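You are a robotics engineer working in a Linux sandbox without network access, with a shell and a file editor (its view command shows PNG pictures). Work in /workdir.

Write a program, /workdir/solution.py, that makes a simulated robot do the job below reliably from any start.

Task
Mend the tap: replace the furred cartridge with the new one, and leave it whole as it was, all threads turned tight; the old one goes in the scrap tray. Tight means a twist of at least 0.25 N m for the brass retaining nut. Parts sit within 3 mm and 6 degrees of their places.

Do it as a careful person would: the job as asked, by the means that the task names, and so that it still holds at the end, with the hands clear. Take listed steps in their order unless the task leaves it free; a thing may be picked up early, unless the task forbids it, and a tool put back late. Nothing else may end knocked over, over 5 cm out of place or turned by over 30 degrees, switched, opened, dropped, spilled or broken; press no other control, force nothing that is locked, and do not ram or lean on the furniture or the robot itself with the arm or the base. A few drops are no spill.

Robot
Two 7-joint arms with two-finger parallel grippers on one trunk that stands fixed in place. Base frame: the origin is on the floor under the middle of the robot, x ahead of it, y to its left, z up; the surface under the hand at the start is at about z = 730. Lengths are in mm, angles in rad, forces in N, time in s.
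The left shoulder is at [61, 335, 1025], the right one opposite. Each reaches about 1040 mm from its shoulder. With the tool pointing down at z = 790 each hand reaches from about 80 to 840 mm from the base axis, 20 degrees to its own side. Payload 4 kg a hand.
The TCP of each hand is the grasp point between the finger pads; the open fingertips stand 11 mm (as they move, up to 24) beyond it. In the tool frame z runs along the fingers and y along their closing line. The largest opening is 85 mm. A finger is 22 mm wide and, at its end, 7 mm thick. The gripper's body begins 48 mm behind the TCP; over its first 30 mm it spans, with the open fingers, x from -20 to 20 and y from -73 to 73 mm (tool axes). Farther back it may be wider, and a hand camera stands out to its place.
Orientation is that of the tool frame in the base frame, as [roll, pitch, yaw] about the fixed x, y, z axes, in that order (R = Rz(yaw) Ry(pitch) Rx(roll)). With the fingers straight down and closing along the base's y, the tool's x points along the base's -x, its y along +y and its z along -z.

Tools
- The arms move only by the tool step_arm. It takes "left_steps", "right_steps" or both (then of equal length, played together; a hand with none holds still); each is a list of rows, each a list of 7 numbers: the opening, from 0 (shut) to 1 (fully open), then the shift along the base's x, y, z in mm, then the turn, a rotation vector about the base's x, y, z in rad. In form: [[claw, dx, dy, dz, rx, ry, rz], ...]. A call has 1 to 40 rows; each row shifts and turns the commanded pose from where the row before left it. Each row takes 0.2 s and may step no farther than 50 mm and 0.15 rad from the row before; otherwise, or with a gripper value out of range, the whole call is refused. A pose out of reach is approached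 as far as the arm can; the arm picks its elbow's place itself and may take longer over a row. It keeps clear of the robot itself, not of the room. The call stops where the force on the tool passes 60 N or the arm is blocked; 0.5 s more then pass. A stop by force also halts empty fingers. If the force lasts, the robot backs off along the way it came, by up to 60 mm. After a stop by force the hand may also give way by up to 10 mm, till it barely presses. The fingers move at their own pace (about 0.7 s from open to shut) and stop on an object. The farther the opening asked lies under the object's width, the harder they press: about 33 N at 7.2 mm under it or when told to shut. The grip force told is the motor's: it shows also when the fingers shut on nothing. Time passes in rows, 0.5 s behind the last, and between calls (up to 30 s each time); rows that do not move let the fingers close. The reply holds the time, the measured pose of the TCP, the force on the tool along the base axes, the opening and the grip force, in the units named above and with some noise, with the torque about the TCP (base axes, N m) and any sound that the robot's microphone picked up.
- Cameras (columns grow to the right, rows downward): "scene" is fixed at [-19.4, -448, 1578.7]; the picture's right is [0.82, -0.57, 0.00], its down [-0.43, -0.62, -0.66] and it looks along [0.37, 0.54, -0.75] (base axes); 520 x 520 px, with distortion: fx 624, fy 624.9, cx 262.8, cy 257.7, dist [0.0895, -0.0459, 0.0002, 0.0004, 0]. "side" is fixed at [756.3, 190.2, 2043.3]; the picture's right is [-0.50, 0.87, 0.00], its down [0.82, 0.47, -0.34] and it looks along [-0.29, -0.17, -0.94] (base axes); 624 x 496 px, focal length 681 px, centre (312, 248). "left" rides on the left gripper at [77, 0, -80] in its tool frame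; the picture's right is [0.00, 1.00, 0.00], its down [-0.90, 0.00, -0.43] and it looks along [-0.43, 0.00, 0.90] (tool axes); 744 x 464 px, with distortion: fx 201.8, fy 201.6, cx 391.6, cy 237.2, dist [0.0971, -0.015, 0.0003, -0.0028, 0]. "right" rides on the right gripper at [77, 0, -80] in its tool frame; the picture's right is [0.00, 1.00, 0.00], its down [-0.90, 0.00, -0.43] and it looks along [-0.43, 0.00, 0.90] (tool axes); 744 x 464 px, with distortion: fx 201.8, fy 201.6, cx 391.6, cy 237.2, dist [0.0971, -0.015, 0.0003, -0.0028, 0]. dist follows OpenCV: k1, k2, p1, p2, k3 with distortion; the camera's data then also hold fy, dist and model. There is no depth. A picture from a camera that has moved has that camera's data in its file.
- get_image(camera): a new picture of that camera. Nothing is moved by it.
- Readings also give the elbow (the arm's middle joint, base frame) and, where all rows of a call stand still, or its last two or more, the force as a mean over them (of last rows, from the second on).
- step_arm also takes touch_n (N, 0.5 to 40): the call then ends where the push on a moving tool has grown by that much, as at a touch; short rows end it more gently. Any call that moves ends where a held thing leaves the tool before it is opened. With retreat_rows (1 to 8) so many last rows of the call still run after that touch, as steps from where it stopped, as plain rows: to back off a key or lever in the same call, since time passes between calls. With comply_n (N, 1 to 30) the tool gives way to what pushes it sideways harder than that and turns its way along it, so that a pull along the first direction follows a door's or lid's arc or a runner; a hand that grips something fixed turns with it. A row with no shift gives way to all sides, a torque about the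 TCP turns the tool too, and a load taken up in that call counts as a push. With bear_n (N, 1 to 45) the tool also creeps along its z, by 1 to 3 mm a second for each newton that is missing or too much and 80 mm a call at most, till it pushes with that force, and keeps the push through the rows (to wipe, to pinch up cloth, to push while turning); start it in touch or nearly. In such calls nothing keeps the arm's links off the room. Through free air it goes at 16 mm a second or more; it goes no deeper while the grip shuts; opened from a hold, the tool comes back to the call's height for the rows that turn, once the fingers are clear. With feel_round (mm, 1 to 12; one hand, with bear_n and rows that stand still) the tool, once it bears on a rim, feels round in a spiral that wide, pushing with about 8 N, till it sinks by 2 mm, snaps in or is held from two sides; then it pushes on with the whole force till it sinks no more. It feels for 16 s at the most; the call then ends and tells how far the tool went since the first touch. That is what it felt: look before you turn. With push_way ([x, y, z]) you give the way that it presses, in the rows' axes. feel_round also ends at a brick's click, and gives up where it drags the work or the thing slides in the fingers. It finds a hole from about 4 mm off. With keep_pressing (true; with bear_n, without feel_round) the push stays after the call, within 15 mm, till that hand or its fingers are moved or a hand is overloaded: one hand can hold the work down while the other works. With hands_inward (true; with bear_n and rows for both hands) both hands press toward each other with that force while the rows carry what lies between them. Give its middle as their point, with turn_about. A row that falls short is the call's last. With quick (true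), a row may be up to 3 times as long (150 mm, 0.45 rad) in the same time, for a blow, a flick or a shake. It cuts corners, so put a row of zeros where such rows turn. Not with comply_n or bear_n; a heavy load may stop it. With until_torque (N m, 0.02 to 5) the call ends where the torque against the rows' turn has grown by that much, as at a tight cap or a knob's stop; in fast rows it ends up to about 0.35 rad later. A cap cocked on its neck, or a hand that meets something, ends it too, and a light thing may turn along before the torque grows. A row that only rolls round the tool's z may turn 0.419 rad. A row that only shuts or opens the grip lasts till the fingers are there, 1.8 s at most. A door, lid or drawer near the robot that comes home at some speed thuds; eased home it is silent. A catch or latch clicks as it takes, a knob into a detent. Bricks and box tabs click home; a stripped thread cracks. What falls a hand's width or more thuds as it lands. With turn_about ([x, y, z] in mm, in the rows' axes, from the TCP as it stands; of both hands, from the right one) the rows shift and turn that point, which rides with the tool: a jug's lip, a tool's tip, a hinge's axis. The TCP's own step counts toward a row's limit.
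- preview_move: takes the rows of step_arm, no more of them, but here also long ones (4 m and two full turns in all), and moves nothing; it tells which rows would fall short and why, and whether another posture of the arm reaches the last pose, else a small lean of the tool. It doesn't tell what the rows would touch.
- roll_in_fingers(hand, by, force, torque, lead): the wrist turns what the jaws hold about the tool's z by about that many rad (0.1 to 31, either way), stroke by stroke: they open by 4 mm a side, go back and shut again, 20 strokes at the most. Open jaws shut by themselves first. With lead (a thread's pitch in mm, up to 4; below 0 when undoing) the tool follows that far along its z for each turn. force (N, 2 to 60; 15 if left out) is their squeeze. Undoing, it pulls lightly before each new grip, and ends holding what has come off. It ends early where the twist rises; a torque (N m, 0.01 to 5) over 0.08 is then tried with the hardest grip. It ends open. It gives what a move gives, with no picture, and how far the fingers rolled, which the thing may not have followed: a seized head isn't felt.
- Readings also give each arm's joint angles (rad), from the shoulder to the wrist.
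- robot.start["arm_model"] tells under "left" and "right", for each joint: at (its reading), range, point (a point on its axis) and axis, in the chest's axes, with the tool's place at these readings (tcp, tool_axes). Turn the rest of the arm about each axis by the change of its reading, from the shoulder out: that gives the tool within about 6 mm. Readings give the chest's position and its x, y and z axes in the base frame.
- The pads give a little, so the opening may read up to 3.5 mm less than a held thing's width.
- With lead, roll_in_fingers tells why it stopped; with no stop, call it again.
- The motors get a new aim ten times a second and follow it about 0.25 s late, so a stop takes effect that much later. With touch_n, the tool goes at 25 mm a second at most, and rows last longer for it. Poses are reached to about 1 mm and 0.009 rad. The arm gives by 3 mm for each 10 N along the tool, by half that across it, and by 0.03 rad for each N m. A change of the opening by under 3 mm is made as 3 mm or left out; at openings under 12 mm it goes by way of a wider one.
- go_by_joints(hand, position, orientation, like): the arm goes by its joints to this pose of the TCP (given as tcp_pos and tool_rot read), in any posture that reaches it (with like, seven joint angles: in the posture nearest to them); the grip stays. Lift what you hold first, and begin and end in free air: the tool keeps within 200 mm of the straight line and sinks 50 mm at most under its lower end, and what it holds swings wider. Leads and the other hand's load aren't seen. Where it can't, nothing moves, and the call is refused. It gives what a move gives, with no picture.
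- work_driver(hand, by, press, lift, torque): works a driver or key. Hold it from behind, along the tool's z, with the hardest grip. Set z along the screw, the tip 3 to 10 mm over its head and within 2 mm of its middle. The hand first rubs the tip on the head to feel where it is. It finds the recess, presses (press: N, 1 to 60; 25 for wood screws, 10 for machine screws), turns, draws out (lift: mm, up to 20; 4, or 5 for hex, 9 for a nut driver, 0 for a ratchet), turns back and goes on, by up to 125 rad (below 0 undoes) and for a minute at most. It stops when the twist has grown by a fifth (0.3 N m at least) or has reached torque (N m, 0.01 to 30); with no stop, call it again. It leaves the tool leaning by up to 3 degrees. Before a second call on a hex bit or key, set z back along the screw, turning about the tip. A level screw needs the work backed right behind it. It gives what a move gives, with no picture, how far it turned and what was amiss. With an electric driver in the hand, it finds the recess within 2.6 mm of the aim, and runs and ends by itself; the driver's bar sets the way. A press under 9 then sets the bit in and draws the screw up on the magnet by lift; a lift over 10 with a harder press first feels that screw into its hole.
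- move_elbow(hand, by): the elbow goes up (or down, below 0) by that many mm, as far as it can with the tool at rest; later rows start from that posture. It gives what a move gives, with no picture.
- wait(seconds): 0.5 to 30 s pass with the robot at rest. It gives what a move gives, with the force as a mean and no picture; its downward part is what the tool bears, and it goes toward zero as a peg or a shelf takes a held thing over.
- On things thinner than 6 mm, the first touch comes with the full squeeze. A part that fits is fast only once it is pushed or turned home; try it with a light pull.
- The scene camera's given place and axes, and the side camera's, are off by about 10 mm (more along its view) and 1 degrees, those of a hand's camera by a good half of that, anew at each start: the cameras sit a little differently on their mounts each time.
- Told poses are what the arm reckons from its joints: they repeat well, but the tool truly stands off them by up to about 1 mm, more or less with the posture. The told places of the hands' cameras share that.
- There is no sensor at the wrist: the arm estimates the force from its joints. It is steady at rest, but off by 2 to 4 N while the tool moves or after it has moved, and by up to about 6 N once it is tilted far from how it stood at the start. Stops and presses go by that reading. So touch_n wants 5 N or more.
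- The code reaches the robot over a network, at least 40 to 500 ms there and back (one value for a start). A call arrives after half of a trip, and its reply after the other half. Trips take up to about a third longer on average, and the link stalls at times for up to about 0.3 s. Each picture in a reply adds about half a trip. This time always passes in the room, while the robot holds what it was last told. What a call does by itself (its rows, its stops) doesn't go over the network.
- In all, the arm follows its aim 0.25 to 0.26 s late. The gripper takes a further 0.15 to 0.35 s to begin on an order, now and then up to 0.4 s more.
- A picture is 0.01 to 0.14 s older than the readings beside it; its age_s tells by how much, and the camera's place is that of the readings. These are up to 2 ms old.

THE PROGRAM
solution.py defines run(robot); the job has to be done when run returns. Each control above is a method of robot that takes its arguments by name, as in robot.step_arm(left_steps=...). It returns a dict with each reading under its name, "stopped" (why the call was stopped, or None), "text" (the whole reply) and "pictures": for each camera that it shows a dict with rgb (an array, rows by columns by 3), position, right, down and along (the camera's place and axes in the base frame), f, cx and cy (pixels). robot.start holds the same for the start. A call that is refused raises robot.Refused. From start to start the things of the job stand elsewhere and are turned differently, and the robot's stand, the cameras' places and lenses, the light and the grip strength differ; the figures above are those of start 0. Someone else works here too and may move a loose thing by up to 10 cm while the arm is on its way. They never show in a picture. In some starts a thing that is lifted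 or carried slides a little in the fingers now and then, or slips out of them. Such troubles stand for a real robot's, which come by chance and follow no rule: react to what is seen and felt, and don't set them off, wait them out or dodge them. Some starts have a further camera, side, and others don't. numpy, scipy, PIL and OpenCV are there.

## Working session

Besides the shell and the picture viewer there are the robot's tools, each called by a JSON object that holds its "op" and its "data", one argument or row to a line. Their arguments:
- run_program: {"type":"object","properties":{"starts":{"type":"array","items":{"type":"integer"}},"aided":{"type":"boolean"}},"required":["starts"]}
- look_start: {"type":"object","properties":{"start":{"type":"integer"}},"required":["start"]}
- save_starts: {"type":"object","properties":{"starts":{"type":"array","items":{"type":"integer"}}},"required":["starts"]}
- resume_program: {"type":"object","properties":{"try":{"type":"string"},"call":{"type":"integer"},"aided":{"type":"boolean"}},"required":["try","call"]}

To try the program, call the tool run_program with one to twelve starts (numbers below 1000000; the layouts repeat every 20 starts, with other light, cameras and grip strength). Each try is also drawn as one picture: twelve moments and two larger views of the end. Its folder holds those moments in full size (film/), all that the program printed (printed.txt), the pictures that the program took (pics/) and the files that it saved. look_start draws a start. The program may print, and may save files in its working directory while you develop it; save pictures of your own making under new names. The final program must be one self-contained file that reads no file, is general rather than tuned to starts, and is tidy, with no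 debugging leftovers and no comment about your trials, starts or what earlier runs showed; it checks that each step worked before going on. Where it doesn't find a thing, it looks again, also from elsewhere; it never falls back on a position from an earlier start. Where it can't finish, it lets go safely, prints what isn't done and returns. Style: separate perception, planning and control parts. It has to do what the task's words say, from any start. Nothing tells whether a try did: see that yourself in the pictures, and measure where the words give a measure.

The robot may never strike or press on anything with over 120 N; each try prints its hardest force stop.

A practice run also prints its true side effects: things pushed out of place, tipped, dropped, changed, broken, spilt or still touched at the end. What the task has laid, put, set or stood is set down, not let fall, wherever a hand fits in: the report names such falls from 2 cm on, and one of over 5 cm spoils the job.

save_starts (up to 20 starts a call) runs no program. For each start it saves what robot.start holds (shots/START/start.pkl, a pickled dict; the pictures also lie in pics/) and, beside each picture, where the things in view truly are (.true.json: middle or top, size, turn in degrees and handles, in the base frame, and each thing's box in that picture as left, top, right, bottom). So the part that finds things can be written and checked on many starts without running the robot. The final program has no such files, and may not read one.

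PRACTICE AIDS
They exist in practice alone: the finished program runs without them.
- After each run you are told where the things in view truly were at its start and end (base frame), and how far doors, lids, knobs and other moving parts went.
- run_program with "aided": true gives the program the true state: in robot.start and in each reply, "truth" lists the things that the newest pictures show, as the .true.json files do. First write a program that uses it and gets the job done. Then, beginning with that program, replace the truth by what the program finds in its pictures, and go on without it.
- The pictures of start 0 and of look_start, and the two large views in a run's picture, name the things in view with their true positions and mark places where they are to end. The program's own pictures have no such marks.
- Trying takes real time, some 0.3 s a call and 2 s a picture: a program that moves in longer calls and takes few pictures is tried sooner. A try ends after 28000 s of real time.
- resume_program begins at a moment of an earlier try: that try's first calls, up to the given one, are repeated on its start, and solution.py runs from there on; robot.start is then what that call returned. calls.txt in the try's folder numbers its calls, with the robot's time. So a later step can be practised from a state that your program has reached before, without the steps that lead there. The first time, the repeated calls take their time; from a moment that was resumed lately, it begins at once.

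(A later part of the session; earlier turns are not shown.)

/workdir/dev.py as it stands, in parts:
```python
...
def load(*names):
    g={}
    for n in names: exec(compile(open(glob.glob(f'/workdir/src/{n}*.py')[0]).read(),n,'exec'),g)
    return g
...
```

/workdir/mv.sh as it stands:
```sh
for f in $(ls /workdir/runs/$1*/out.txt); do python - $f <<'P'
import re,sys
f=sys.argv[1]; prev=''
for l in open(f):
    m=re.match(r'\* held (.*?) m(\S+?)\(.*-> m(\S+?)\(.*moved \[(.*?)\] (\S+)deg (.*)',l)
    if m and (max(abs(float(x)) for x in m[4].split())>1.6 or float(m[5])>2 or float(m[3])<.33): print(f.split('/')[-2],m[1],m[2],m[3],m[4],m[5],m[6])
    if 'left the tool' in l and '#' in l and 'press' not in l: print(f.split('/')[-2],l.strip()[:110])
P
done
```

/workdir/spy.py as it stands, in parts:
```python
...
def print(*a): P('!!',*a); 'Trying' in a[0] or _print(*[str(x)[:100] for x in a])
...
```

{"op": "run_program", "data": {
  "starts": [132,133,134,135,136,137,138,139,140,141,142,143],
  "aided": true
}}

```text
start 132: the program ran to its end; ended at 734 s after 456 calls; force stops 0; side effects: none; picture: runs/038_start132/film.png
truly, at the start (base frame, mm): new cartridge middle [667.0, 298.0, 769.0], turned 144.0 degrees; chrome dome cover middle [631.0, 30.0, 845.0], turned -90.0 degrees; chrome tap lever middle [600.0, 30.0, 881.0], turned -90.0 degrees; scrap tray top [542.0, -301.0, 734.0], turned -91.0 degrees; scrap tray middle [542.0, -301.0, 744.0], turned -91.0 degrees; mixer tap body middle [615.0, 30.0, 783.0], turned -90.0 degrees; spares board middle [479.0, 292.0, 734.0], turned -87.0 degrees
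truly, at the end (base frame, mm): new cartridge middle [631.0, 30.0, 841.0], turned 144.0 degrees; chrome dome cover middle [631.0, 31.0, 845.0], turned -90.0 degrees; chrome tap lever middle [600.0, 31.0, 881.0], turned -90.0 degrees; furred cartridge middle [551.0, -300.0, 752.0], turned -90.0 degrees; scrap tray top [542.0, -301.0, 734.0], turned -91.0 degrees; spares board middle [479.0, 292.0, 734.0], turned -87.0 degrees; scrap tray middle [542.0, -301.0, 744.0], turned -91.0 degrees
The tap is mended.

start 133: the program ran to its end; ended at 838 s after 472 calls; force stops 0; side effects: none; picture: runs/038_start133/film.png
truly, at the start (base frame, mm): new cartridge middle [534.0, 270.0, 769.0], turned 174.0 degrees; chrome dome cover middle [481.0, -120.0, 845.0], turned -90.0 degrees; chrome tap lever middle [450.0, -120.0, 881.0], turned -90.0 degrees; scrap tray top [439.0, -395.0, 734.0], turned -100.0 degrees; spares board middle [410.0, 215.0, 734.0], turned -57.0 degrees; mixer tap body middle [465.0, -120.0, 783.0], turned -90.0 degrees; scrap tray middle [439.0, -395.0, 744.0], turned -100.0 degrees; mixer tap leaflet middle [775.0, -188.0, 863.0], turned -99.0 degrees
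truly, at the end (base frame, mm): new cartridge middle [481.0, -118.0, 841.0], turned 172.0 degrees; red limiter ring middle [480.0, -119.0, 855.0], turned -18.0 degrees; chrome dome cover middle [481.0, -118.0, 845.0], turned -90.0 degrees; chrome tap lever middle [449.0, -118.0, 881.0], turned -90.0 degrees; furred cartridge middle [439.0, -394.0, 773.0], turned -85.0 degrees; scrap tray top [439.0, -395.0, 734.0], turned -100.0 degrees; scrap tray middle [439.0, -395.0, 744.0], turned -100.0 degrees; spares board middle [410.0, 215.0, 734.0], turned -57.0 degrees; mixer tap body middle [465.0, -119.0, 783.0], turned -89.0 degrees; mixer tap leaflet middle [775.0, -188.0, 863.0], turned -99.0 degrees
The tap is mended.

start 134: the program ran to its end; ended at 816 s after 460 calls; force stops 0; side effects: none; picture: runs/038_start134/film.png
truly, at the start (base frame, mm): new cartridge middle [381.0, 110.0, 777.0], turned -8.0 degrees; chrome dome cover middle [481.0, -120.0, 845.0], turned -90.0 degrees; chrome tap lever middle [450.0, -120.0, 881.0], turned -90.0 degrees; scrap tray top [501.0, -426.0, 734.0], turned -83.0 degrees; scrap tray middle [501.0, -426.0, 744.0], turned -83.0 degrees; spares board middle [400.0, 140.0, 734.0], turned -116.0 degrees; mixer tap body middle [465.0, -120.0, 783.0], turned -90.0 degrees; mixer tap leaflet middle [763.0, -134.0, 863.0], turned -93.0 degrees
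truly, at the end (base frame, mm): new cartridge middle [482.0, -120.0, 841.0], turned -11.0 degrees; red limiter ring middle [481.0, -120.0, 855.0], turned -92.0 degrees; chrome dome cover middle [481.0, -120.0, 845.0], turned -91.0 degrees; chrome tap lever middle [450.0, -120.0, 881.0], turned -89.0 degrees; furred cartridge middle [501.0, -426.0, 773.0], turned -90.0 degrees; scrap tray top [501.0, -426.0, 734.0], turned -83.0 degrees; scrap tray middle [501.0, -426.0, 744.0], turned -83.0 degrees; mixer tap body middle [465.0, -120.0, 783.0], turned -90.0 degrees; spares board middle [400.0, 140.0, 734.0], turned -116.0 degrees; mixer tap leaflet middle [763.0, -134.0, 863.0], turned -93.0 degrees
The tap is mended.

start 135: the program ran to its end; ended at 727 s after 451 calls; force stops 0; side effects: none; picture: runs/038_start135/film.png
truly, at the start (base frame, mm): new cartridge middle [456.0, 155.0, 747.0], turned 159.0 degrees; chrome dome cover middle [531.0, -70.0, 845.0], turned -90.0 degrees; chrome tap lever middle [500.0, -70.0, 881.0], turned -90.0 degrees; scrap tray top [391.0, -339.0, 734.0], turned -77.0 degrees; mixer tap body middle [515.0, -70.0, 783.0], turned -90.0 degrees; scrap tray middle [391.0, -339.0, 744.0], turned -77.0 degrees; spares board middle [468.0, 264.0, 734.0], turned -111.0 degrees
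truly, at the end (base frame, mm): new cartridge middle [531.0, -70.0, 841.0], turned -79.0 degrees; red limiter ring middle [531.0, -70.0, 855.0], turned -90.0 degrees; chrome dome cover middle [531.0, -70.0, 845.0], turned -91.0 degrees; chrome tap lever middle [499.0, -69.0, 881.0], turned -90.0 degrees; furred cartridge middle [391.0, -340.0, 773.0], turned -90.0 degrees; scrap tray top [391.0, -339.0, 734.0], turned -77.0 degrees; spares board middle [468.0, 264.0, 734.0], turned -111.0 degrees; scrap tray middle [391.0, -339.0, 744.0], turned -77.0 degrees; mixer tap body middle [515.0, -70.0, 783.0], turned -90.0 degrees
The tap is mended.

start 136: the program ran to its end; ended at 690 s after 436 calls; force stops 0; side effects: none; picture: runs/038_start136/film.png
truly, at the start (base frame, mm): new cartridge middle [309.0, 185.0, 747.0], turned 67.0 degrees; chrome dome cover middle [431.0, -70.0, 845.0], turned -90.0 degrees; chrome tap lever middle [400.0, -70.0, 881.0], turned -90.0 degrees; scrap tray top [390.0, -321.0, 734.0], turned -110.0 degrees; scrap tray middle [390.0, -321.0, 744.0], turned -110.0 degrees; spares board middle [422.0, 165.0, 734.0], turned -111.0 degrees; mixer tap leaflet middle [696.0, -198.0, 863.0], turned -79.0 degrees; mixer tap body middle [415.0, -70.0, 783.0], turned -90.0 degrees
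truly, at the end (base frame, mm): new cartridge middle [431.0, -70.0, 841.0], turned 70.0 degrees; chrome dome cover middle [431.0, -70.0, 845.0], turned -90.0 degrees; chrome tap lever middle [400.0, -70.0, 881.0], turned -90.0 degrees; furred cartridge middle [391.0, -321.0, 773.0], turned -90.0 degrees; scrap tray top [390.0, -321.0, 734.0], turned -110.0 degrees; scrap tray middle [390.0, -321.0, 744.0], turned -110.0 degrees; mixer tap leaflet middle [696.0, -198.0, 863.0], turned -79.0 degrees; spares board middle [422.0, 165.0, 734.0], turned -111.0 degrees; mixer tap body middle [415.0, -70.0, 783.0], turned -90.0 degrees
The tap is mended.

start 137: the program ran to its end; ended at 669 s after 434 calls; force stops 0; side effects: none; picture: runs/038_start137/film.png
truly, at the start (base frame, mm): new cartridge middle [560.0, 363.0, 777.0], turned 6.0 degrees; chrome dome cover middle [581.0, 80.0, 845.0], turned -90.0 degrees; chrome tap lever middle [550.0, 80.0, 881.0], turned -90.0 degrees; scrap tray top [485.0, -227.0, 734.0], turned -114.0 degrees; mixer tap body middle [565.0, 80.0, 783.0], turned -90.0 degrees; spares board middle [592.0, 386.0, 734.0], turned -67.0 degrees; scrap tray middle [485.0, -227.0, 744.0], turned -114.0 degrees
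truly, at the end (base frame, mm): new cartridge middle [581.0, 81.0, 841.0], turned 6.0 degrees; red limiter ring middle [581.0, 81.0, 855.0], turned -90.0 degrees; chrome dome cover middle [581.0, 80.0, 845.0], turned -91.0 degrees; chrome tap lever middle [550.0, 80.0, 881.0], turned -90.0 degrees; furred cartridge middle [485.0, -227.0, 773.0], turned -90.0 degrees; scrap tray top [485.0, -227.0, 734.0], turned -114.0 degrees; scrap tray middle [485.0, -227.0, 744.0], turned -114.0 degrees; spares board middle [592.0, 386.0, 734.0], turned -67.0 degrees; mixer tap body middle [565.0, 80.0, 783.0], turned -90.0 degrees
The tap is mended.

start 138: the program ran to its end; ended at 689 s after 422 calls; force stops 0; side effects: none; picture: runs/038_start138/film.png
truly, at the start (base frame, mm): new cartridge middle [628.0, 308.0, 769.0], turned -9.0 degrees; chrome dome cover middle [581.0, -20.0, 845.0], turned -90.0 degrees; chrome tap lever middle [550.0, -20.0, 881.0], turned -90.0 degrees; scrap tray top [491.0, -342.0, 734.0], turned -83.0 degrees; spares board middle [478.0, 224.0, 734.0], turned -76.0 degrees; mixer tap body middle [565.0, -20.0, 783.0], turned -90.0 degrees; scrap tray middle [491.0, -342.0, 744.0], turned -83.0 degrees
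truly, at the end (base frame, mm): new cartridge middle [582.0, -20.0, 841.0], turned -11.0 degrees; red limiter ring middle [581.0, -20.0, 855.0], turned -90.0 degrees; brass retaining nut middle [581.0, -20.0, 838.0], turned -129.0 degrees; chrome dome cover middle [581.0, -20.0, 845.0], turned -90.0 degrees; chrome tap lever middle [550.0, -20.0, 881.0], turned -90.0 degrees; furred cartridge middle [490.0, -341.0, 773.0], turned -90.0 degrees; scrap tray top [491.0, -342.0, 734.0], turned -83.0 degrees; scrap tray middle [491.0, -342.0, 744.0], turned -83.0 degrees; spares board middle [478.0, 224.0, 734.0], turned -76.0 degrees
The tap is mended.

start 139: the program ran to its end; ended at 715 s after 431 calls; force stops 0; side effects: none; picture: runs/038_start139/film.png
truly, at the start (base frame, mm): new cartridge middle [455.0, 315.0, 777.0], turned -128.0 degrees; chrome dome cover middle [481.0, -20.0, 845.0], turned -90.0 degrees; chrome tap lever middle [450.0, -20.0, 881.0], turned -90.0 degrees; scrap tray top [464.0, -338.0, 734.0], turned -87.0 degrees; spares board middle [486.0, 294.0, 734.0], turned -109.0 degrees; scrap tray middle [464.0, -338.0, 744.0], turned -87.0 degrees; mixer tap body middle [465.0, -20.0, 783.0], turned -90.0 degrees; mixer tap leaflet middle [737.0, -1.0, 863.0], turned -94.0 degrees
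truly, at the end (base frame, mm): new cartridge middle [482.0, -20.0, 841.0], turned -127.0 degrees; red limiter ring middle [481.0, -20.0, 855.0], turned -90.0 degrees; chrome dome cover middle [481.0, -20.0, 845.0], turned -89.0 degrees; chrome tap lever middle [450.0, -22.0, 881.0], turned -86.0 degrees; furred cartridge middle [464.0, -338.0, 773.0], turned -89.0 degrees; scrap tray top [464.0, -338.0, 734.0], turned -87.0 degrees; scrap tray middle [464.0, -338.0, 744.0], turned -87.0 degrees; spares board middle [486.0, 294.0, 734.0], turned -109.0 degrees
The tap is mended.

start 140: the program ran to its end; ended at 837 s after 497 calls; force stops 0; side effects: none; picture: runs/038_start140/film.png
truly, at the start (base frame, mm): new cartridge middle [309.0, 232.0, 747.0], turned 56.0 degrees; chrome dome cover middle [431.0, -20.0, 845.0], turned -90.0 degrees; chrome tap lever middle [400.0, -20.0, 881.0], turned -90.0 degrees; scrap tray top [407.0, -274.0, 734.0], turned -119.0 degrees; mixer tap body middle [415.0, -20.0, 783.0], turned -90.0 degrees; scrap tray middle [407.0, -274.0, 744.0], turned -119.0 degrees; mixer tap leaflet middle [694.0, 91.0, 863.0], turned -95.0 degrees; spares board middle [427.0, 207.0, 734.0], turned -126.0 degrees
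truly, at the end (base frame, mm): new cartridge middle [431.0, -20.0, 841.0], turned 168.0 degrees; chrome dome cover middle [431.0, -20.0, 845.0], turned -90.0 degrees; chrome tap lever middle [400.0, -20.0, 881.0], turned -90.0 degrees; furred cartridge middle [408.0, -274.0, 773.0], turned -90.0 degrees; scrap tray top [407.0, -274.0, 734.0], turned -119.0 degrees; scrap tray middle [407.0, -274.0, 744.0], turned -119.0 degrees; spares board middle [427.0, 207.0, 734.0], turned -126.0 degrees; mixer tap leaflet middle [694.0, 91.0, 863.0], turned -95.0 degrees
The tap is mended.

start 141: the program ran to its end; ended at 896 s after 471 calls; force stops 0; side effects: none; picture: runs/038_start141/film.png
truly, at the start (base frame, mm): new cartridge middle [552.0, 160.0, 769.0], turned -35.0 degrees; chrome dome cover middle [581.0, -70.0, 845.0], turned -90.0 degrees; chrome tap lever middle [550.0, -70.0, 881.0], turned -90.0 degrees; scrap tray top [530.0, -333.0, 734.0], turned -127.0 degrees; scrap tray middle [530.0, -333.0, 744.0], turned -127.0 degrees; mixer tap body middle [565.0, -70.0, 783.0], turned -90.0 degrees; spares board middle [592.0, 263.0, 734.0], turned -128.0 degrees
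truly, at the end (base frame, mm): new cartridge middle [582.0, -70.0, 841.0], turned -34.0 degrees; chrome dome cover middle [582.0, -70.0, 845.0], turned -89.0 degrees; chrome tap lever middle [550.0, -70.0, 881.0], turned -90.0 degrees; furred cartridge middle [531.0, -334.0, 773.0], turned -90.0 degrees; scrap tray top [530.0, -333.0, 734.0], turned -127.0 degrees; scrap tray middle [530.0, -333.0, 744.0], turned -127.0 degrees; spares board middle [592.0, 263.0, 734.0], turned -128.0 degrees; mixer tap body middle [566.0, -70.0, 783.0], turned -90.0 degrees
The tap is mended.

start 142: the program ran to its end; ended at 479 s after 294 calls; force stops 0; side effects: none; picture: runs/038_start142/film.png
truly, at the start (base frame, mm): new cartridge middle [367.0, 184.0, 769.0], turned 95.0 degrees; chrome dome cover middle [531.0, -70.0, 845.0], turned -90.0 degrees; chrome tap lever middle [500.0, -70.0, 881.0], turned -90.0 degrees; scrap tray top [505.0, -385.0, 734.0], turned -85.0 degrees; scrap tray middle [505.0, -385.0, 744.0], turned -85.0 degrees; mixer tap body middle [515.0, -70.0, 783.0], turned -90.0 degrees; spares board middle [499.0, 164.0, 734.0], turned -71.0 degrees; mixer tap leaflet middle [817.0, -117.0, 863.0], turned -78.0 degrees
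truly, at the end (base frame, mm): new cartridge middle [367.0, 184.0, 769.0], turned 95.0 degrees; black pressure ring middle [568.0, 68.0, 734.0], turned -90.0 degrees; red limiter ring middle [397.0, -148.0, 734.0], turned -90.0 degrees; brass retaining nut middle [397.0, -256.0, 742.0], turned 56.0 degrees; chrome dome cover middle [633.0, -264.0, 752.0], turned -90.0 degrees; chrome tap lever middle [511.0, -206.0, 743.0], turned -93.0 degrees; furred cartridge middle [506.0, -385.0, 773.0], turned -121.0 degrees; scrap tray top [505.0, -385.0, 734.0], turned -85.0 degrees; spares board middle [499.0, 164.0, 734.0], turned -71.0 degrees
Stopped: the new cartridge could not be brought to its place. Not done: fit the new cartridge, fit t

start 143: the program ran to its end; ended at 727 s after 427 calls; force stops 0; side effects: none; picture: runs/038_start143/film.png
truly, at the start (base frame, mm): new cartridge middle [484.0, 341.0, 747.0], turned -38.0 degrees; chrome dome cover middle [581.0, -20.0, 845.0], turned -90.0 degrees; chrome tap lever middle [550.0, -20.0, 881.0], turned -90.0 degrees; scrap tray top [484.0, -320.0, 734.0], turned -116.0 degrees; spares board middle [435.0, 235.0, 734.0], turned -128.0 degrees; mixer tap body middle [565.0, -20.0, 783.0], turned -90.0 degrees; scrap tray middle [484.0, -320.0, 744.0], turned -116.0 degrees
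truly, at the end (base frame, mm): new cartridge middle [581.0, -20.0, 841.0], turned -125.0 degrees; red limiter ring middle [581.0, -20.0, 855.0], turned -75.0 degrees; chrome dome cover middle [581.0, -20.0, 845.0], turned -84.0 degrees; chrome tap lever middle [549.0, -19.0, 881.0], turned -91.0 degrees; furred cartridge middle [485.0, -320.0, 773.0], turned -90.0 degrees; scrap tray top [484.0, -320.0, 734.0], turned -116.0 degrees; scrap tray middle [484.0, -320.0, 744.0], turned -116.0 degrees; spares board middle [435.0, 235.0, 734.0], turned -128.0 degrees
The tap is mended.
```

```bash
cd /workdir && for s in 132 133 134 135 136 137 138 139 140 141 142 143; do grep -E '^!!' runs/038_start$s/out.txt | grep -v mended | cut -c1-150 | uniq -c | sed "s/^/$s/"; done; echo; grep -E 'new cart' runs/038_start142/out.txt | head -8 | cut -c1-160;  tail -32 runs/038_start142/out.txt | cut -c1-190
```

```text
132      1 !! Trying again: the right hand did not arrive (stopped in row 11 (right hand): the held thing left the tool; the commanded pose is now the measured o
133      1 !! Trying again: the right hand did not arrive (stopped in row 17 (right hand): the held thing left the tool; the commanded pose is now the measured o
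134      1 !! Trying again: the fingers shut to 0.0 mm on the limiter ring
141      1 !! Trying again: the right hand did not arrive (stopped in row 12 (right hand): the held thing left the tool; the commanded pose is now the measured o
141      1 !! Trying again: the left hand did not arrive (stopped in row 8 (left hand): the held thing left the tool; the commanded pose is now the measured one)
142      1 !! Trying again: the nut does not come off
142     12 !! Trying again: the right hand did not arrive (None)
142      1 !! Stopped: the new cartridge could not be brought to its place. Not done: fit the new cartridge, fit the pressure ring, fit the retaining nut, fit th

* search new cartridge ['m0.38(e0.38 w0.33 c0.71 s1.00) [366. 183. 761.]'] err [-1.1 -1.2  0.5] tilt 0/0 20s
!! Stopped: the new cartridge could not be brought to its place. Not done: fit the new cartridge, fit the pressure ring, fit the retaining nut, fit the limiter 
!! Trying again: the right hand did not arrive (None)
  #271 t450 let_go r [484.5, -325.9, 1256.4] F [-1.6, -0.9, -0.7] Tz -0.03 op 85.2   
  #272 t451 let_go r [484.5, -326.2, 1257.7] F [-1.6, -0.9, -0.2] Tz -0.05 op 85.2   REACH
  #273 t452 let_go/send_home/travel r [485.1, -325.3, 1257.4] F [-1.8, -2.7, 0.9] Tz 0.05 op 85.2   REACH
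  #274 t454 advance/approach/choose/send_home/travel r [485.1, -324.2, 1257.5] F [-1.4, -3.1, 1.2] Tz -0.01 op 85.2   REACH
!! Trying again: the right hand did not arrive (None)
  #275 t455 let_go r [485.1, -324.2, 1257.4] F [-1.4, -3.2, 1.2] Tz -0.01 op 85.2   
  #276 t456 let_go r [483.7, -324.3, 1258.5] F [-0.8, -3.0, 0.8] Tz 0.02 op 85.2   REACH
  #277 t457 let_go/send_home/travel r [484.2, -323.3, 1258.3] F [-0.9, -3.2, 1.0] Tz -0.01 op 85.2   REACH
  #278 t459 advance/approach/choose/send_home/travel r [483.7, -322.9, 1258.4] F [-0.3, -2.3, 0.7] Tz -0.02 op 85.2   REACH
!! Trying again: the right hand did not arrive (None)
  #279 t460 let_go r [483.7, -322.9, 1258.3] F [-0.3, -2.3, 0.5] Tz -0.03 op 85.2   
  #280 t461 let_go r [483.0, -322.8, 1259.7] F [0.0, -2.3, -0.1] Tz -0.15 op 85.2   REACH
  #281 t462 let_go/send_home/travel r [482.3, -322.0, 1259.6] F [0.0, -2.5, -0.6] Tz -0.17 op 85.2   REACH
  #282 t464 advance/approach/choose/send_home/travel r [482.4, -320.9, 1259.4] F [0.6, -3.2, -1.2] Tz 0.0 op 85.2   REACH
!! Trying again: the right hand did not arrive (None)
  #283 t465 let_go r [482.4, -320.9, 1259.5] F [0.6, -3.3, -1.1] Tz 0.0 op 85.2   
  #284 t466 let_go r [481.8, -321.7, 1260.5] F [-0.2, -2.9, -1.2] Tz -0.06 op 85.2   REACH
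  #285 t467 let_go/send_home/travel r [481.8, -321.6, 1260.5] F [-0.3, -2.9, -1.1] Tz -0.06 op 85.2   REACH
  #286 t469 advance/approach/choose/send_home/travel r [481.7, -319.9, 1260.4] F [0.4, -2.6, -0.4] Tz -0.02 op 85.2   REACH
!! Trying again: the right hand did not arrive (None)
  #287 t470 let_go r [481.6, -319.9, 1260.6] F [0.3, -2.7, -0.2] Tz -0.02 op 85.2   
  #288 t471 let_go r [481.6, -320.0, 1261.4] F [0.4, -2.0, 0.0] Tz -0.01 op 85.2   REACH
  #289 t472 let_go/send_home/travel r [481.5, -319.9, 1261.4] F [0.3, -2.0, 0.1] Tz -0.02 op 85.2   REACH
  #290 t474 advance/approach/choose/send_home/travel r [480.8, -319.3, 1261.4] F [0.3, -1.9, 0.1] Tz 0.05 op 85.2   REACH
!! Trying again: the right hand did not arrive (None)
  #291 t475 let_go r [480.9, -319.4, 1261.4] F [0.3, -1.9, 0.2] Tz 0.05 op 85.2   
  #292 t476 let_go r [480.3, -320.2, 1262.6] F [0.1, -1.7, 0.1] Tz 0.11 op 85.2   REACH
  #293 t477 let_go/send_home/travel r [480.2, -320.1, 1262.6] F [0.3, -1.7, 0.1] Tz 0.11 op 85.2   REACH
!! Stopped: the new cartridge could not be brought to its place. Not done: fit the new cartridge, fit the pressure ring, fit the retaining nut, fit the limiter ring, fit the dome cover, fit 
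  #294 t479 travel r [481.0, -319.1, 1262.4] F [-0.2, -1.5, 0.9] Tz 0.13 op 85.2   REACH
cpu 80.079300353
```

```bash
cd /workdir && bash mv.sh 038; grep -n 'plan lever' runs/038_start139/out.txt | tail -2 | head -1 | cut -d: -f1 | xargs -I{} tail -n +{} runs/038_start139/out.txt | cut -c1-165 | head -60
```

```text
038_start132 retaining nut 0.60 0.75 -1.7 -0.  -0.3 1.3 err [-0.9  0.3 -0.6] tilt 1/1
038_start132 #182 t333 advance/set_down/travel r [582.9, -134.3, 849.1] F [0.3, 1.8, 0.1] Tz 0.15 op 0.0 d): the held thing
038_start133 #94 t197 advance/set_down/travel r [589.7, 5.8, 901.7] F [-0.7, 0.3, -0.1] Tz 0.12 op 0.0 d): the held thing l
038_start134 new cartridge 0.32 0.48  0.   0.  -4.2 0.0 err [-1.4  0.  -1.1] tilt 0/0
038_start134 lever 0.42 0.57 -0.3  0.  -1.5 4.4 err [0.1 0.5 0.4] tilt 4/4
038_start135 limiter ring 0.49 0.58 -2.4 -0.  -2.  3.8 err [-2.4 -0.2 -2.3] tilt 4/0
038_start135 retaining nut 0.55 0.79 -1.9  0.  -0.1 1.1 err [-1.3 -0.3 -0. ] tilt 1/1
038_start135 limiter ring 0.51 0.60 -2.4  0.  -2.2 3.8 err [-3.1  0.5 -1.6] tilt 4/0
038_start137 retaining nut 0.53 0.74 -2.  -0.  -0.3 0.2 err [-1.3 -0.2 -1. ] tilt 0/1
038_start139 retaining nut 0.59 0.76  0.3  0.  -2.2 2.1 err [-1.1 -0.4 -1.4] tilt 2/2
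038_start139 pressure ring 0.51 0.60 -2.   0.  -2.6 2.5 err [-2.5 -0.6 -2.8] tilt 3/0
038_start141 #43 t109 advance/set_down/travel r [571.2, 66.6, 792.0] F [0.3, 0.5, -0.6] Tz -0.18 op 13.2 d): the held thing
038_start141 #65 t194 advance/set_down/travel l [569.5, 65.4, 786.6] F [-0.2, -0.6, 1.4] Tz -0.05 op 24.0 : the held thing 
038_start141 retaining nut 0.64 0.75 -0.4  0.  -1.  2.3 err [-1.  -0.6 -0.7] tilt 2/2
038_start143 retaining nut 0.51 0.75 -1.9  0.  -0.3 1.3 err [-0.9 -0.  -0.8] tilt 1/1
038_start143 new cartridge 0.34 0.50  0.7 -0.   0.2 3.0 err [-0.5 -0.1 -0.7] tilt 3/3
038_start143 lever 0.43 0.53 -0.6  0.  -1.6 3.8 err [-0.3 -0.1 -0.9] tilt 4/4
* plan lever right [ 491. -157.  755.] [0.1 0.  0. ] -> [481. -20. 868.] 0 True   0.1s
  #394 t666 advance/approach/travel r [491.5, -156.9, 809.2] F [1.8, -0.5, 0.0] Tz 0.15 op 57.9   
  #395 pic50 advance/approach/look/picture
* follow lever True m0.69(e0.69 w0.54 c0.60 s0.89) err [-0.2  1.1 -0. ] tilt 0/0 0s
* plan lever right [ 491. -157.  755.] [0.07 0.   0.  ] -> [481. -20. 868.] 0 True   0.1s
  #397 t667 advance/take r [491.1, -156.4, 805.0] F [2.9, -1.1, 1.9] Tz 0.05 op 57.9   
  #398 t670 advance/take r [491.5, -156.8, 762.4] F [-0.2, -0.8, 1.2] Tz 0.16 op 57.9   
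  #399 t671 advance/take r [491.9, -156.8, 754.8] F [1.6, -1.2, 1.9] Tz 0.25 op 57.9   
  #400 t672 advance/take r [491.9, -156.8, 754.8] F [1.7, -1.1, 1.9] Tz 0.24 op 57.9   
  #401 t673 advance/take r [491.7, -156.6, 754.9] F [1.9, -0.5, 1.6] Tz 0.04 op 57.9   
  #402 t675 advance/take r [491.7, -156.5, 755.2] F [2.3, -0.7, 1.1] Tz 0.09 op 38.1   
  #403 pic51 advance/take/look/picture
* gripped lever True m0.60(e0.60 w0.65 c0.45 s0.62) err [-0.1  0.8 -0. ] tilt 0/0 moved [0.1 0.5 0. ]
  #404 t677 advance/take r [491.2, -156.4, 770.3] F [2.5, -0.9, -0.6] Tz -0.08 op 38.1   
  #405 t680 advance/mount/insert/travel r [445.6, -20.7, 926.0] F [-1.5, 1.1, -1.9] Tz 0.04 op 38.1   
  #406 pic52 advance/mount/insert/look/picture
* held lever m0.53(e0.53 w0.61 c0.54 s0.61) -> m0.53(e0.53 w0.61 c0.54 s0.61) moved [ 0.  0. -0.] 0.0deg err [ 0.7  1.6 -0.1] tilt 0/0
* follow tap True m0.46(e0.46 w0.47 c0.78 s2.27) err [-0.1  0.1 -0.5] tilt 0/0 0s
  #407 t682 advance/mount/insert r [481.1, -20.7, 921.0] F [-0.1, 0.4, -1.8] Tz 0.12 op 38.1   
  #408 t683 advance/mount/insert r [480.8, -20.6, 911.8] F [1.2, 0.0, -1.6] Tz 0.02 op 38.1   
  #409 t685 advance/mount/insert r [481.4, -20.3, 900.0] F [1.8, 0.0, -3.4] Tz 0.1 op 38.1   
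  #410 t686 advance/mount/insert r [481.6, -20.2, 894.6] F [2.5, -0.8, -0.6] Tz 0.1 op 38.1 ): the force on the tool changed by as muc  
  #411 t688 advance/mount/insert r [481.6, -20.4, 894.6] F [1.9, -0.2, 0.0] Tz 0.05 op 38.1 ): the force on the tool changed by as muc  
  #412 t689 advance/mount/open_hand r [481.3, -20.3, 894.5] F [1.4, -0.2, -0.8] Tz 0.06 op 57.9   
  #413 t690 advance/mount/open_hand r [481.0, -20.8, 949.2] F [0.8, -1.8, 0.5] Tz 0.08 op 57.9   
  #414 t692 advance/mount/press r [481.0, -20.8, 949.9] F [0.7, -1.9, 1.2] Tz 0.09 op 10.4   
  #415 t692 advance/mount/press r [481.2, -20.3, 928.4] F [-0.3, -0.4, -0.2] Tz 0.01 op 10.4   
  #416 t694 advance/mount/press r [480.8, -20.5, 916.7] F [-0.1, 0.7, 1.2] Tz -0.02 op 10.4 ): the force on the tool changed by as muc  
  #417 t695 advance/mount/press r [480.9, -20.5, 916.6] F [-1.1, 0.0, 5.3] Tz 0.0 op 10.4   
  #418 t696 advance/mount/press r [480.9, -20.4, 916.5] F [-2.1, -0.8, 10.2] Tz 0.0 op 10.4   
  #419 t697 advance/mount/press r [480.9, -20.3, 916.4] F [-3.5, -1.9, 15.3] Tz 0.0 op 10.4   
  #420 t698 advance/mount/press r [480.9, -20.2, 916.3] F [-4.7, -2.9, 20.1] Tz -0.01 op 10.4   
  #421 t699 advance/mount/press r [480.9, -20.2, 916.3] F [-5.8, -3.8, 25.0] Tz -0.01 op 10.4   
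  #422 t700 advance/mount/press r [480.9, -20.1, 916.2] F [-6.8, -4.7, 30.1] Tz -0.01 op 10.4   
  #423 t700 advance/mount/press r [481.0, -20.1, 916.3] F [-8.1, -5.8, 35.2] Tz -0.02 op 10.9   
  #424 t701 advance/mount/press r [480.4, -20.4, 915.2] F [-8.3, -6.8, 37.7] Tz 0.02 op 10.9  snap 
  #425 t703 advance/mount/press r [482.1, -20.8, 931.1] F [0.5, -1.3, -0.5] Tz -0.05 op 10.4   
  #426 t704 advance/mount/travel r [481.0, -19.8, 935.1] F [2.7, 0.0, -0.5] Tz 0.06 op 10.4   
  #427 pic53 advance/mount/look/picture
* follow tap True m0.42(e0.42 w0.38 c0.87 s2.15) err [-0.3  0.8 -0.5] tilt 0/0 0s
* seated lever True m0.41(e0.41 w0.36 c0.90 s0.59) [ 0.  -0.1 -0.6] [868.0, 894.0]
  #428 t710 look_at/travel r [433.7, -338.7, 899.9] F [1.6, 1.1, -0.3] Tz 0.08 op 85.1   
  #429 pic54 look_at/look/picture
* follow scrap tray True m0.55(e0.55 w0.43 c0.92 s1.98) err [3.3 0.6 0. ] tilt 0/0 0s
* follow furred cartridge True m0.48(e0.48 w0.51 c0.73 s1.00) err [ 0.6 -0.2  0.5] tilt 0/0 0s
!! The tap is mended.
  #430 t714 travel r [480.4, -335.5, 1080.4] F [-0.5, 0.0, -0.1] Tz 0.06 op 85.1   
  #431 t715 send_home r [479.6, -334.8, 1080.1] F [-1.1, 0.6, 0.5] Tz 0.05 op 85.1   
cpu 76.755675176
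```

```bash
cd /workdir && grep -n 'did not arrive' runs/038_start142/out.txt | head -1; grep -n 'plan furred' runs/038_start142/out.txt | head -1 | cut -d: -f1 | xargs -I{} tail -n +{} runs/038_start142/out.txt | cut -c1-165 | head -40 | tail -26; echo; grep -n 'nut does not' -B34 runs/038_start142/out.txt | cut -c1-140
```

```text
284:!! Trying again: the right hand did not arrive (None)
  #240 pic33 advance/set_down/look/picture
* held furred cartridge m0.44(e0.44 w0.43 c0.56 s0.89) -> m0.44(e0.44 w0.43 c0.56 s0.89) moved [0.  0.  0.2] 0.0deg err [0.1 0.2 0.3] tilt 0/0
* follow scrap tray True m0.39(e0.39 w0.39 c0.75 s1.63) err [0.3 0.5 0. ] tilt 0/0 0s
  #241 t409 advance/set_down r [505.9, -384.9, 824.5] F [-0.3, -0.5, 1.1] Tz 0.02 op 22.0   
  #242 t412 advance/set_down r [505.4, -384.9, 799.2] F [-2.6, -1.1, 1.4] Tz 0.22 op 22.0 d): the force on the tool changed by as mu  
  #243 t413 advance/set_down/open_hand r [505.4, -384.9, 799.2] F [-2.5, -1.1, 1.2] Tz 0.21 op 42.4   
  #244 t414 advance/set_down/open_hand r [504.9, -384.5, 854.6] F [-0.7, -1.2, 0.1] Tz -0.1 op 42.4   
  #245 pic34 advance/look/picture
* follow furred cartridge True m0.46(e0.46 w0.45 c0.76 s1.00) err [-0.2  0.2  0.5] tilt 0/0 0s
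  #246 t417 advance/approach/choose/send_home/travel r [490.8, -353.1, 1012.0] F [-0.2, -2.4, 0.2] Tz -0.24 op 42.4   REACH
!! Trying again: the right hand did not arrive (None)
  #247 t418 let_go r [490.8, -353.1, 1012.0] F [-0.2, -2.3, 0.4] Tz -0.24 op 57.6   
  #248 t420 let_go r [490.5, -353.2, 1067.2] F [-1.7, -0.7, 0.8] Tz -0.02 op 57.6   
  #249 t421 let_go/send_home/travel r [489.6, -350.4, 1074.0] F [-1.2, -1.3, -0.7] Tz -0.17 op 57.6   REACH
  #250 t422 advance/approach/choose/send_home/travel r [489.7, -349.0, 1077.3] F [-0.2, -1.6, -0.2] Tz -0.1 op 57.6   REACH
!! Trying again: the right hand did not arrive (None)
  #251 t424 let_go r [489.6, -349.1, 1077.3] F [-0.4, -1.6, -0.1] Tz -0.1 op 72.4   
  #252 t425 let_go r [489.6, -349.1, 1132.2] F [-1.1, -2.3, -0.4] Tz -0.02 op 72.4   
  #253 t426 let_go/send_home/travel r [489.8, -347.8, 1132.2] F [-0.4, -3.5, -0.6] Tz -0.06 op 72.4   REACH
  #254 t428 advance/approach/choose/send_home/travel r [489.3, -346.1, 1132.1] F [-1.6, -3.3, -0.1] Tz 0.01 op 72.4   REACH
!! Trying again: the right hand did not arrive (None)
  #255 t429 let_go r [489.2, -346.2, 1132.0] F [-1.5, -3.2, 0.0] Tz 0.03 op 85.2   
  #256 t430 let_go r [488.9, -345.9, 1187.6] F [-1.7, -1.1, 0.5] Tz -0.06 op 85.2   
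  #257 t432 let_go/send_home/travel r [488.2, -339.6, 1177.2] F [0.3, -2.2, 1.6] Tz -0.09 op 85.2   REACH
  #258 t434 advance/approach/choose/send_home/travel r [487.4, -336.5, 1172.0] F [-0.3, -3.2, 1.4] Tz 0.04 op 85.2   REACH
!! Trying again: the right hand did not arrive (None)

161-  #141 t260 advance/take/unscrew/regrip r [531.2, -70.9, 853.9] F [-2.3, -1.9, 3.4] Tz 0.0 op 49.2   
162-  #142 t262 advance/take/unscrew r [532.0, -69.9, 854.5] F [2.5, -0.6, 2.8] Tz -0.06 op 49.2   REACH
163-  #143 t263 advance/take/unscrew r [532.0, -69.9, 854.5] F [3.5, 1.1, -3.9] Tz -0.03 op 49.2   
164-  #144 t264 advance/take/unscrew r [532.0, -69.9, 854.5] F [1.8, -0.1, 2.4] Tz -0.04 op 49.2   
165-  #145 t265 advance/take/unscrew/regrip r [530.4, -71.0, 853.6] F [-0.6, -0.7, 1.7] Tz -0.02 op 70.4   
166-  #146 t267 advance/take/unscrew/regrip r [530.3, -69.6, 854.4] F [-0.6, -0.2, -0.2] Tz 0.03 op 70.4   
167-  #147 t268 advance/take/unscrew/regrip r [531.0, -71.0, 853.7] F [-0.8, -0.7, -0.8] Tz 0.01 op 70.4   
168-  #148 t269 advance/take/unscrew/regrip r [531.7, -70.4, 853.7] F [-0.8, -1.2, -0.5] Tz 0.02 op 70.4   
169-  #149 t271 advance/take/unscrew/regrip r [531.2, -70.4, 853.8] F [-0.8, -0.8, -0.9] Tz 0.08 op 49.2   
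170-  #150 t273 advance/take/unscrew r [531.9, -69.8, 854.4] F [1.0, 1.0, 0.2] Tz 0.01 op 49.2   REACH
171-  #151 t274 advance/take/unscrew r [531.9, -69.8, 854.5] F [2.7, 2.3, -6.1] Tz 0.1 op 49.2   
172-  #152 t275 advance/take/unscrew r [531.9, -69.8, 854.4] F [1.6, 1.2, -0.1] Tz 0.01 op 49.2   
173-  #153 t277 advance/take/unscrew/regrip r [531.3, -69.0, 854.6] F [0.3, -0.8, 0.7] Tz -0.19 op 70.4   
174-  #154 t279 advance/take/unscrew/regrip r [530.9, -69.0, 854.2] F [-2.4, -0.9, 0.0] Tz 0.15 op 70.4   
175-  #155 t280 advance/take/unscrew/regrip r [531.2, -70.6, 854.6] F [-2.1, -1.9, 0.4] Tz -0.03 op 70.4   
176-  #156 t282 advance/take/unscrew/regrip r [531.4, -70.6, 854.4] F [-2.0, -1.9, 0.6] Tz -0.08 op 49.2   
177-  #157 t285 advance/take/unscrew r [532.0, -69.7, 855.0] F [1.6, -0.3, -0.5] Tz -0.13 op 49.2   REACH
178-  #158 t286 advance/take/unscrew r [532.0, -69.7, 855.1] F [3.4, 0.8, -7.1] Tz -0.13 op 49.2   
179-  #159 t286 advance/take/unscrew r [532.0, -69.7, 855.0] F [1.9, -0.4, -0.5] Tz -0.08 op 49.2   
180-  #160 t288 advance/take/unscrew/regrip r [530.4, -69.5, 855.1] F [-2.5, -1.2, 0.4] Tz -0.11 op 70.4   
181-  #161 t290 advance/take/unscrew/regrip r [530.5, -69.9, 854.7] F [-1.8, -1.4, -0.4] Tz 0.23 op 70.4   
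182-  #162 t291 advance/take/unscrew/regrip r [531.4, -70.8, 854.8] F [-2.0, -1.0, -0.8] Tz 0.23 op 70.4   
183-  #163 t293 advance/take/unscrew/regrip r [531.2, -70.7, 854.9] F [-1.7, -1.0, -0.5] Tz 0.2 op 49.2   
184-  #164 t295 advance/take/unscrew r [532.2, -69.7, 855.5] F [2.4, -4.1, 1.6] Tz -0.01 op 49.2   REACH
185-  #165 t296 advance/take/unscrew r [531.8, -70.0, 855.5] F [1.2, -0.2, -6.4] Tz -0.12 op 49.2   
186-  #166 t297 advance/take/unscrew r [531.7, -70.1, 855.5] F [1.3, -2.3, 0.4] Tz -0.05 op 49.2   
187-  #167 t298 advance/take/unscrew/regrip r [530.7, -70.8, 855.5] F [-2.4, -2.0, 1.5] Tz -0.05 op 70.4   
188-  #168 t300 advance/take/unscrew/regrip r [531.2, -69.4, 856.2] F [-1.7, -3.7, 0.4] Tz -0.28 op 70.4   
189-  #169 t301 advance/take/unscrew/regrip r [530.4, -70.5, 856.1] F [-1.9, -2.8, 1.1] Tz -0.18 op 70.4   
190-  #170 t302 advance/take/unscrew/regrip r [531.2, -71.3, 856.0] F [-2.2, -2.5, 1.1] Tz 0.08 op 70.4   
191-  #171 t304 advance/take/unscrew/regrip r [530.8, -71.1, 856.2] F [-4.9, -4.2, 3.0] Tz -0.01 op 49.2   
192-  #172 t306 advance/take/unscrew r [531.3, -70.0, 857.1] F [-0.2, -1.1, 2.2] Tz -0.14 op 49.2   REACH
193-  #173 t307 advance/take/unscrew r [531.3, -69.5, 858.4] F [2.1, -1.8, -2.3] Tz -0.09 op 49.2   
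194-  #174 t308 advance/take/unscrew r [531.4, -69.6, 856.8] F [0.6, -2.7, 1.7] Tz 0.01 op 49.2   
195:!! Trying again: the nut does not come off
```

```bash
cd /workdir && python - <<'E'
import pickle,numpy as np
L=pickle.load(open('runs/038_start139/log.pkl','rb'))
for i,(tag,r) in enumerate(L):
    if i>=390:
        t={x['name']:x for x in r.get('truth') or [] if 'centre' in x}
        l=t.get('chrome tap lever'); b=t.get('mixer tap body')
        print(i,tag[-28:],np.round(np.degrees(r['right_tool_rot']),1) if 'right_tool_rot' in r else '',l and (l['centre'],l['yaw'],l['tilt']),b and b['yaw'])
L=pickle.load(open('runs/038_start142/log.pkl','rb'))
for i,(tag,r) in enumerate(L):
    if 232<=i<=252 and 'right_tool_rot' in r: print(i,tag[-28:],r['right_tcp_pos'],np.round(r['right_tool_rot'],2),r['right_joint angles'])
E
```

```text
390 advance/mount/press [-179.5    0.3    2.6] ([450.0, -22.0, 882.0], -86.0, 0) -88.0
391 advance/mount/press [-179.5    0.3    2.6] ([450.0, -22.0, 882.0], -86.0, 0) -88.0
392 advance/mount/press [-179.6    0.3    2.6] ([450.0, -22.0, 882.0], -86.0, 0) -88.0
393 advance/mount/press [-1.796e+02  1.000e-01  2.600e+00] ([450.0, -22.0, 882.0], -86.0, 0) -88.0
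394 advance/mount/press [-1.796e+02  1.000e-01  2.600e+00] ([450.0, -22.0, 882.0], -86.0, 0) -88.0
395 advance/mount/press [-1.796e+02  1.000e-01  2.600e+00] ([450.0, -22.0, 882.0], -86.0, 0) -88.0
396 advance/mount/press [-179.6    0.     2.6] ([450.0, -22.0, 882.0], -86.0, 0) -88.0
397 advance/mount/press [-179.6    0.     2.6] ([450.0, -22.0, 882.0], -86.0, 0) -88.0
398 advance/mount/press [-1.795e+02 -1.000e-01  2.600e+00] ([450.0, -22.0, 882.0], -86.0, 0) -88.0
399 advance/mount/press [-1.795e+02 -1.000e-01  2.600e+00] ([450.0, -22.0, 882.0], -86.0, 0) -88.0
400 advance/mount/press [-1.796e+02 -1.000e-01  2.600e+00] ([450.0, -22.0, 881.0], -86.0, 0) -88.0
401 advance/mount/press [-179.5    0.3    2.5] ([450.0, -22.0, 881.0], -86.0, 0) -88.0
402 advance/mount/travel [ 1.797e+02 -2.000e-01 -1.000e-01] ([450.0, -22.0, 881.0], -86.0, 0) -88.0
403 c advance/mount/look/picture  ([450.0, -22.0, 881.0], -86.0, 0) -88.0
404 look_at/travel [-1.799e+02  2.000e-01 -1.000e-01] ([450.0, -22.0, 881.0], -86.0, 0) -88.0
405 pic look_at/look/picture  ([450.0, -22.0, 881.0], -86.0, 0) -88.0
406 travel [-1.799e+02  1.000e-01 -1.000e-01] ([450.0, -22.0, 881.0], -86.0, 0) None
407 send_home [-1.799e+02  1.000e-01 -1.000e-01] ([450.0, -22.0, 881.0], -86.0, 0) None
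232 let_go/send_home/travel [489.6, -350.4, 1074.0] [-3.14 -0.   -0.21] [0.12, 0.284, 0.237, 1.436, 3.07, -1.428, 3.051]
233 oach/choose/send_home/travel [489.7, -349.0, 1077.3] [-3.14 -0.   -0.21] [0.122, 0.283, 0.236, 1.428, 3.072, -1.436, 3.046]
234 let_go [489.6, -349.1, 1077.3] [-3.14 -0.   -0.21] [0.122, 0.283, 0.236, 1.428, 3.072, -1.436, 3.046]
235 let_go [489.6, -349.1, 1132.2] [-3.14 -0.   -0.21] [0.15, 0.278, 0.286, 1.262, 3.06, -1.611, 3.053]
236 let_go/send_home/travel [489.8, -347.8, 1132.2] [-3.14 -0.   -0.2 ] [0.152, 0.278, 0.284, 1.262, 3.06, -1.611, 3.058]
237 oach/choose/send_home/travel [489.3, -346.1, 1132.1] [-3.14 -0.   -0.19] [0.155, 0.276, 0.281, 1.264, 3.061, -1.611, 3.061]
238 let_go [489.2, -346.2, 1132.0] [-3.14  0.   -0.19] [0.154, 0.276, 0.281, 1.264, 3.061, -1.611, 3.061]
239 let_go [488.9, -345.9, 1187.6] [-3.14 -0.   -0.19] [0.14, 0.293, 0.284, 1.061, 3.054, -1.796, 3.061]
240 let_go/send_home/travel [488.2, -339.6, 1177.2] [-3.13  0.01 -0.18] [0.148, 0.291, 0.276, 1.098, 3.053, -1.77, 3.065]
241 oach/choose/send_home/travel [487.4, -336.5, 1172.0] [-3.13  0.   -0.17] [0.152, 0.283, 0.272, 1.127, 3.049, -1.744, 3.068]
242 let_go [487.3, -336.7, 1172.1] [-3.13  0.   -0.17] [0.15, 0.283, 0.272, 1.127, 3.049, -1.744, 3.068]
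243 let_go [487.4, -337.3, 1227.5] [-3.13  0.   -0.17] [0.127, 0.323, 0.278, 0.885, 3.032, -1.944, 3.068]
244 let_go/send_home/travel [486.4, -334.9, 1227.1] [-3.13  0.   -0.15] [0.087, 0.321, 0.197, 0.887, 3.058, -1.941, 3.061]
245 oach/choose/send_home/travel [486.2, -331.6, 1216.0] [-3.12  0.01 -0.14] [0.093, 0.314, 0.192, 0.932, 3.056, -1.908, 3.063]
246 let_go [486.3, -331.8, 1216.0] [-3.12  0.01 -0.14] [0.091, 0.314, 0.192, 0.932, 3.056, -1.908, 3.063]
247 let_go [486.2, -331.6, 1253.8] [-3.12  0.01 -0.14] [0.077, 0.358, 0.197, 0.738, 3.039, -2.056, 3.061]
248 let_go/send_home/travel [485.4, -330.4, 1252.6] [-3.12  0.01 -0.13] [0.079, 0.354, 0.195, 0.749, 3.04, -2.051, 3.068]
249 oach/choose/send_home/travel [484.3, -328.1, 1241.2] [-3.11  0.   -0.12] [0.086, 0.328, 0.19, 0.827, 3.042, -1.991, 3.072]
250 let_go [484.4, -328.1, 1240.9] [-3.11  0.   -0.12] [0.086, 0.33, 0.19, 0.827, 3.042, -1.991, 3.072]
251 let_go [484.0, -328.4, 1255.4] [-3.11  0.   -0.12] [0.047, 0.349, 0.131, 0.745, 3.06, -2.051, 3.056]
252 let_go/send_home/travel [484.6, -327.5, 1255.5] [-3.11  0.   -0.12] [0.049, 0.351, 0.131, 0.74, 3.058, -2.053, 3.061]
```

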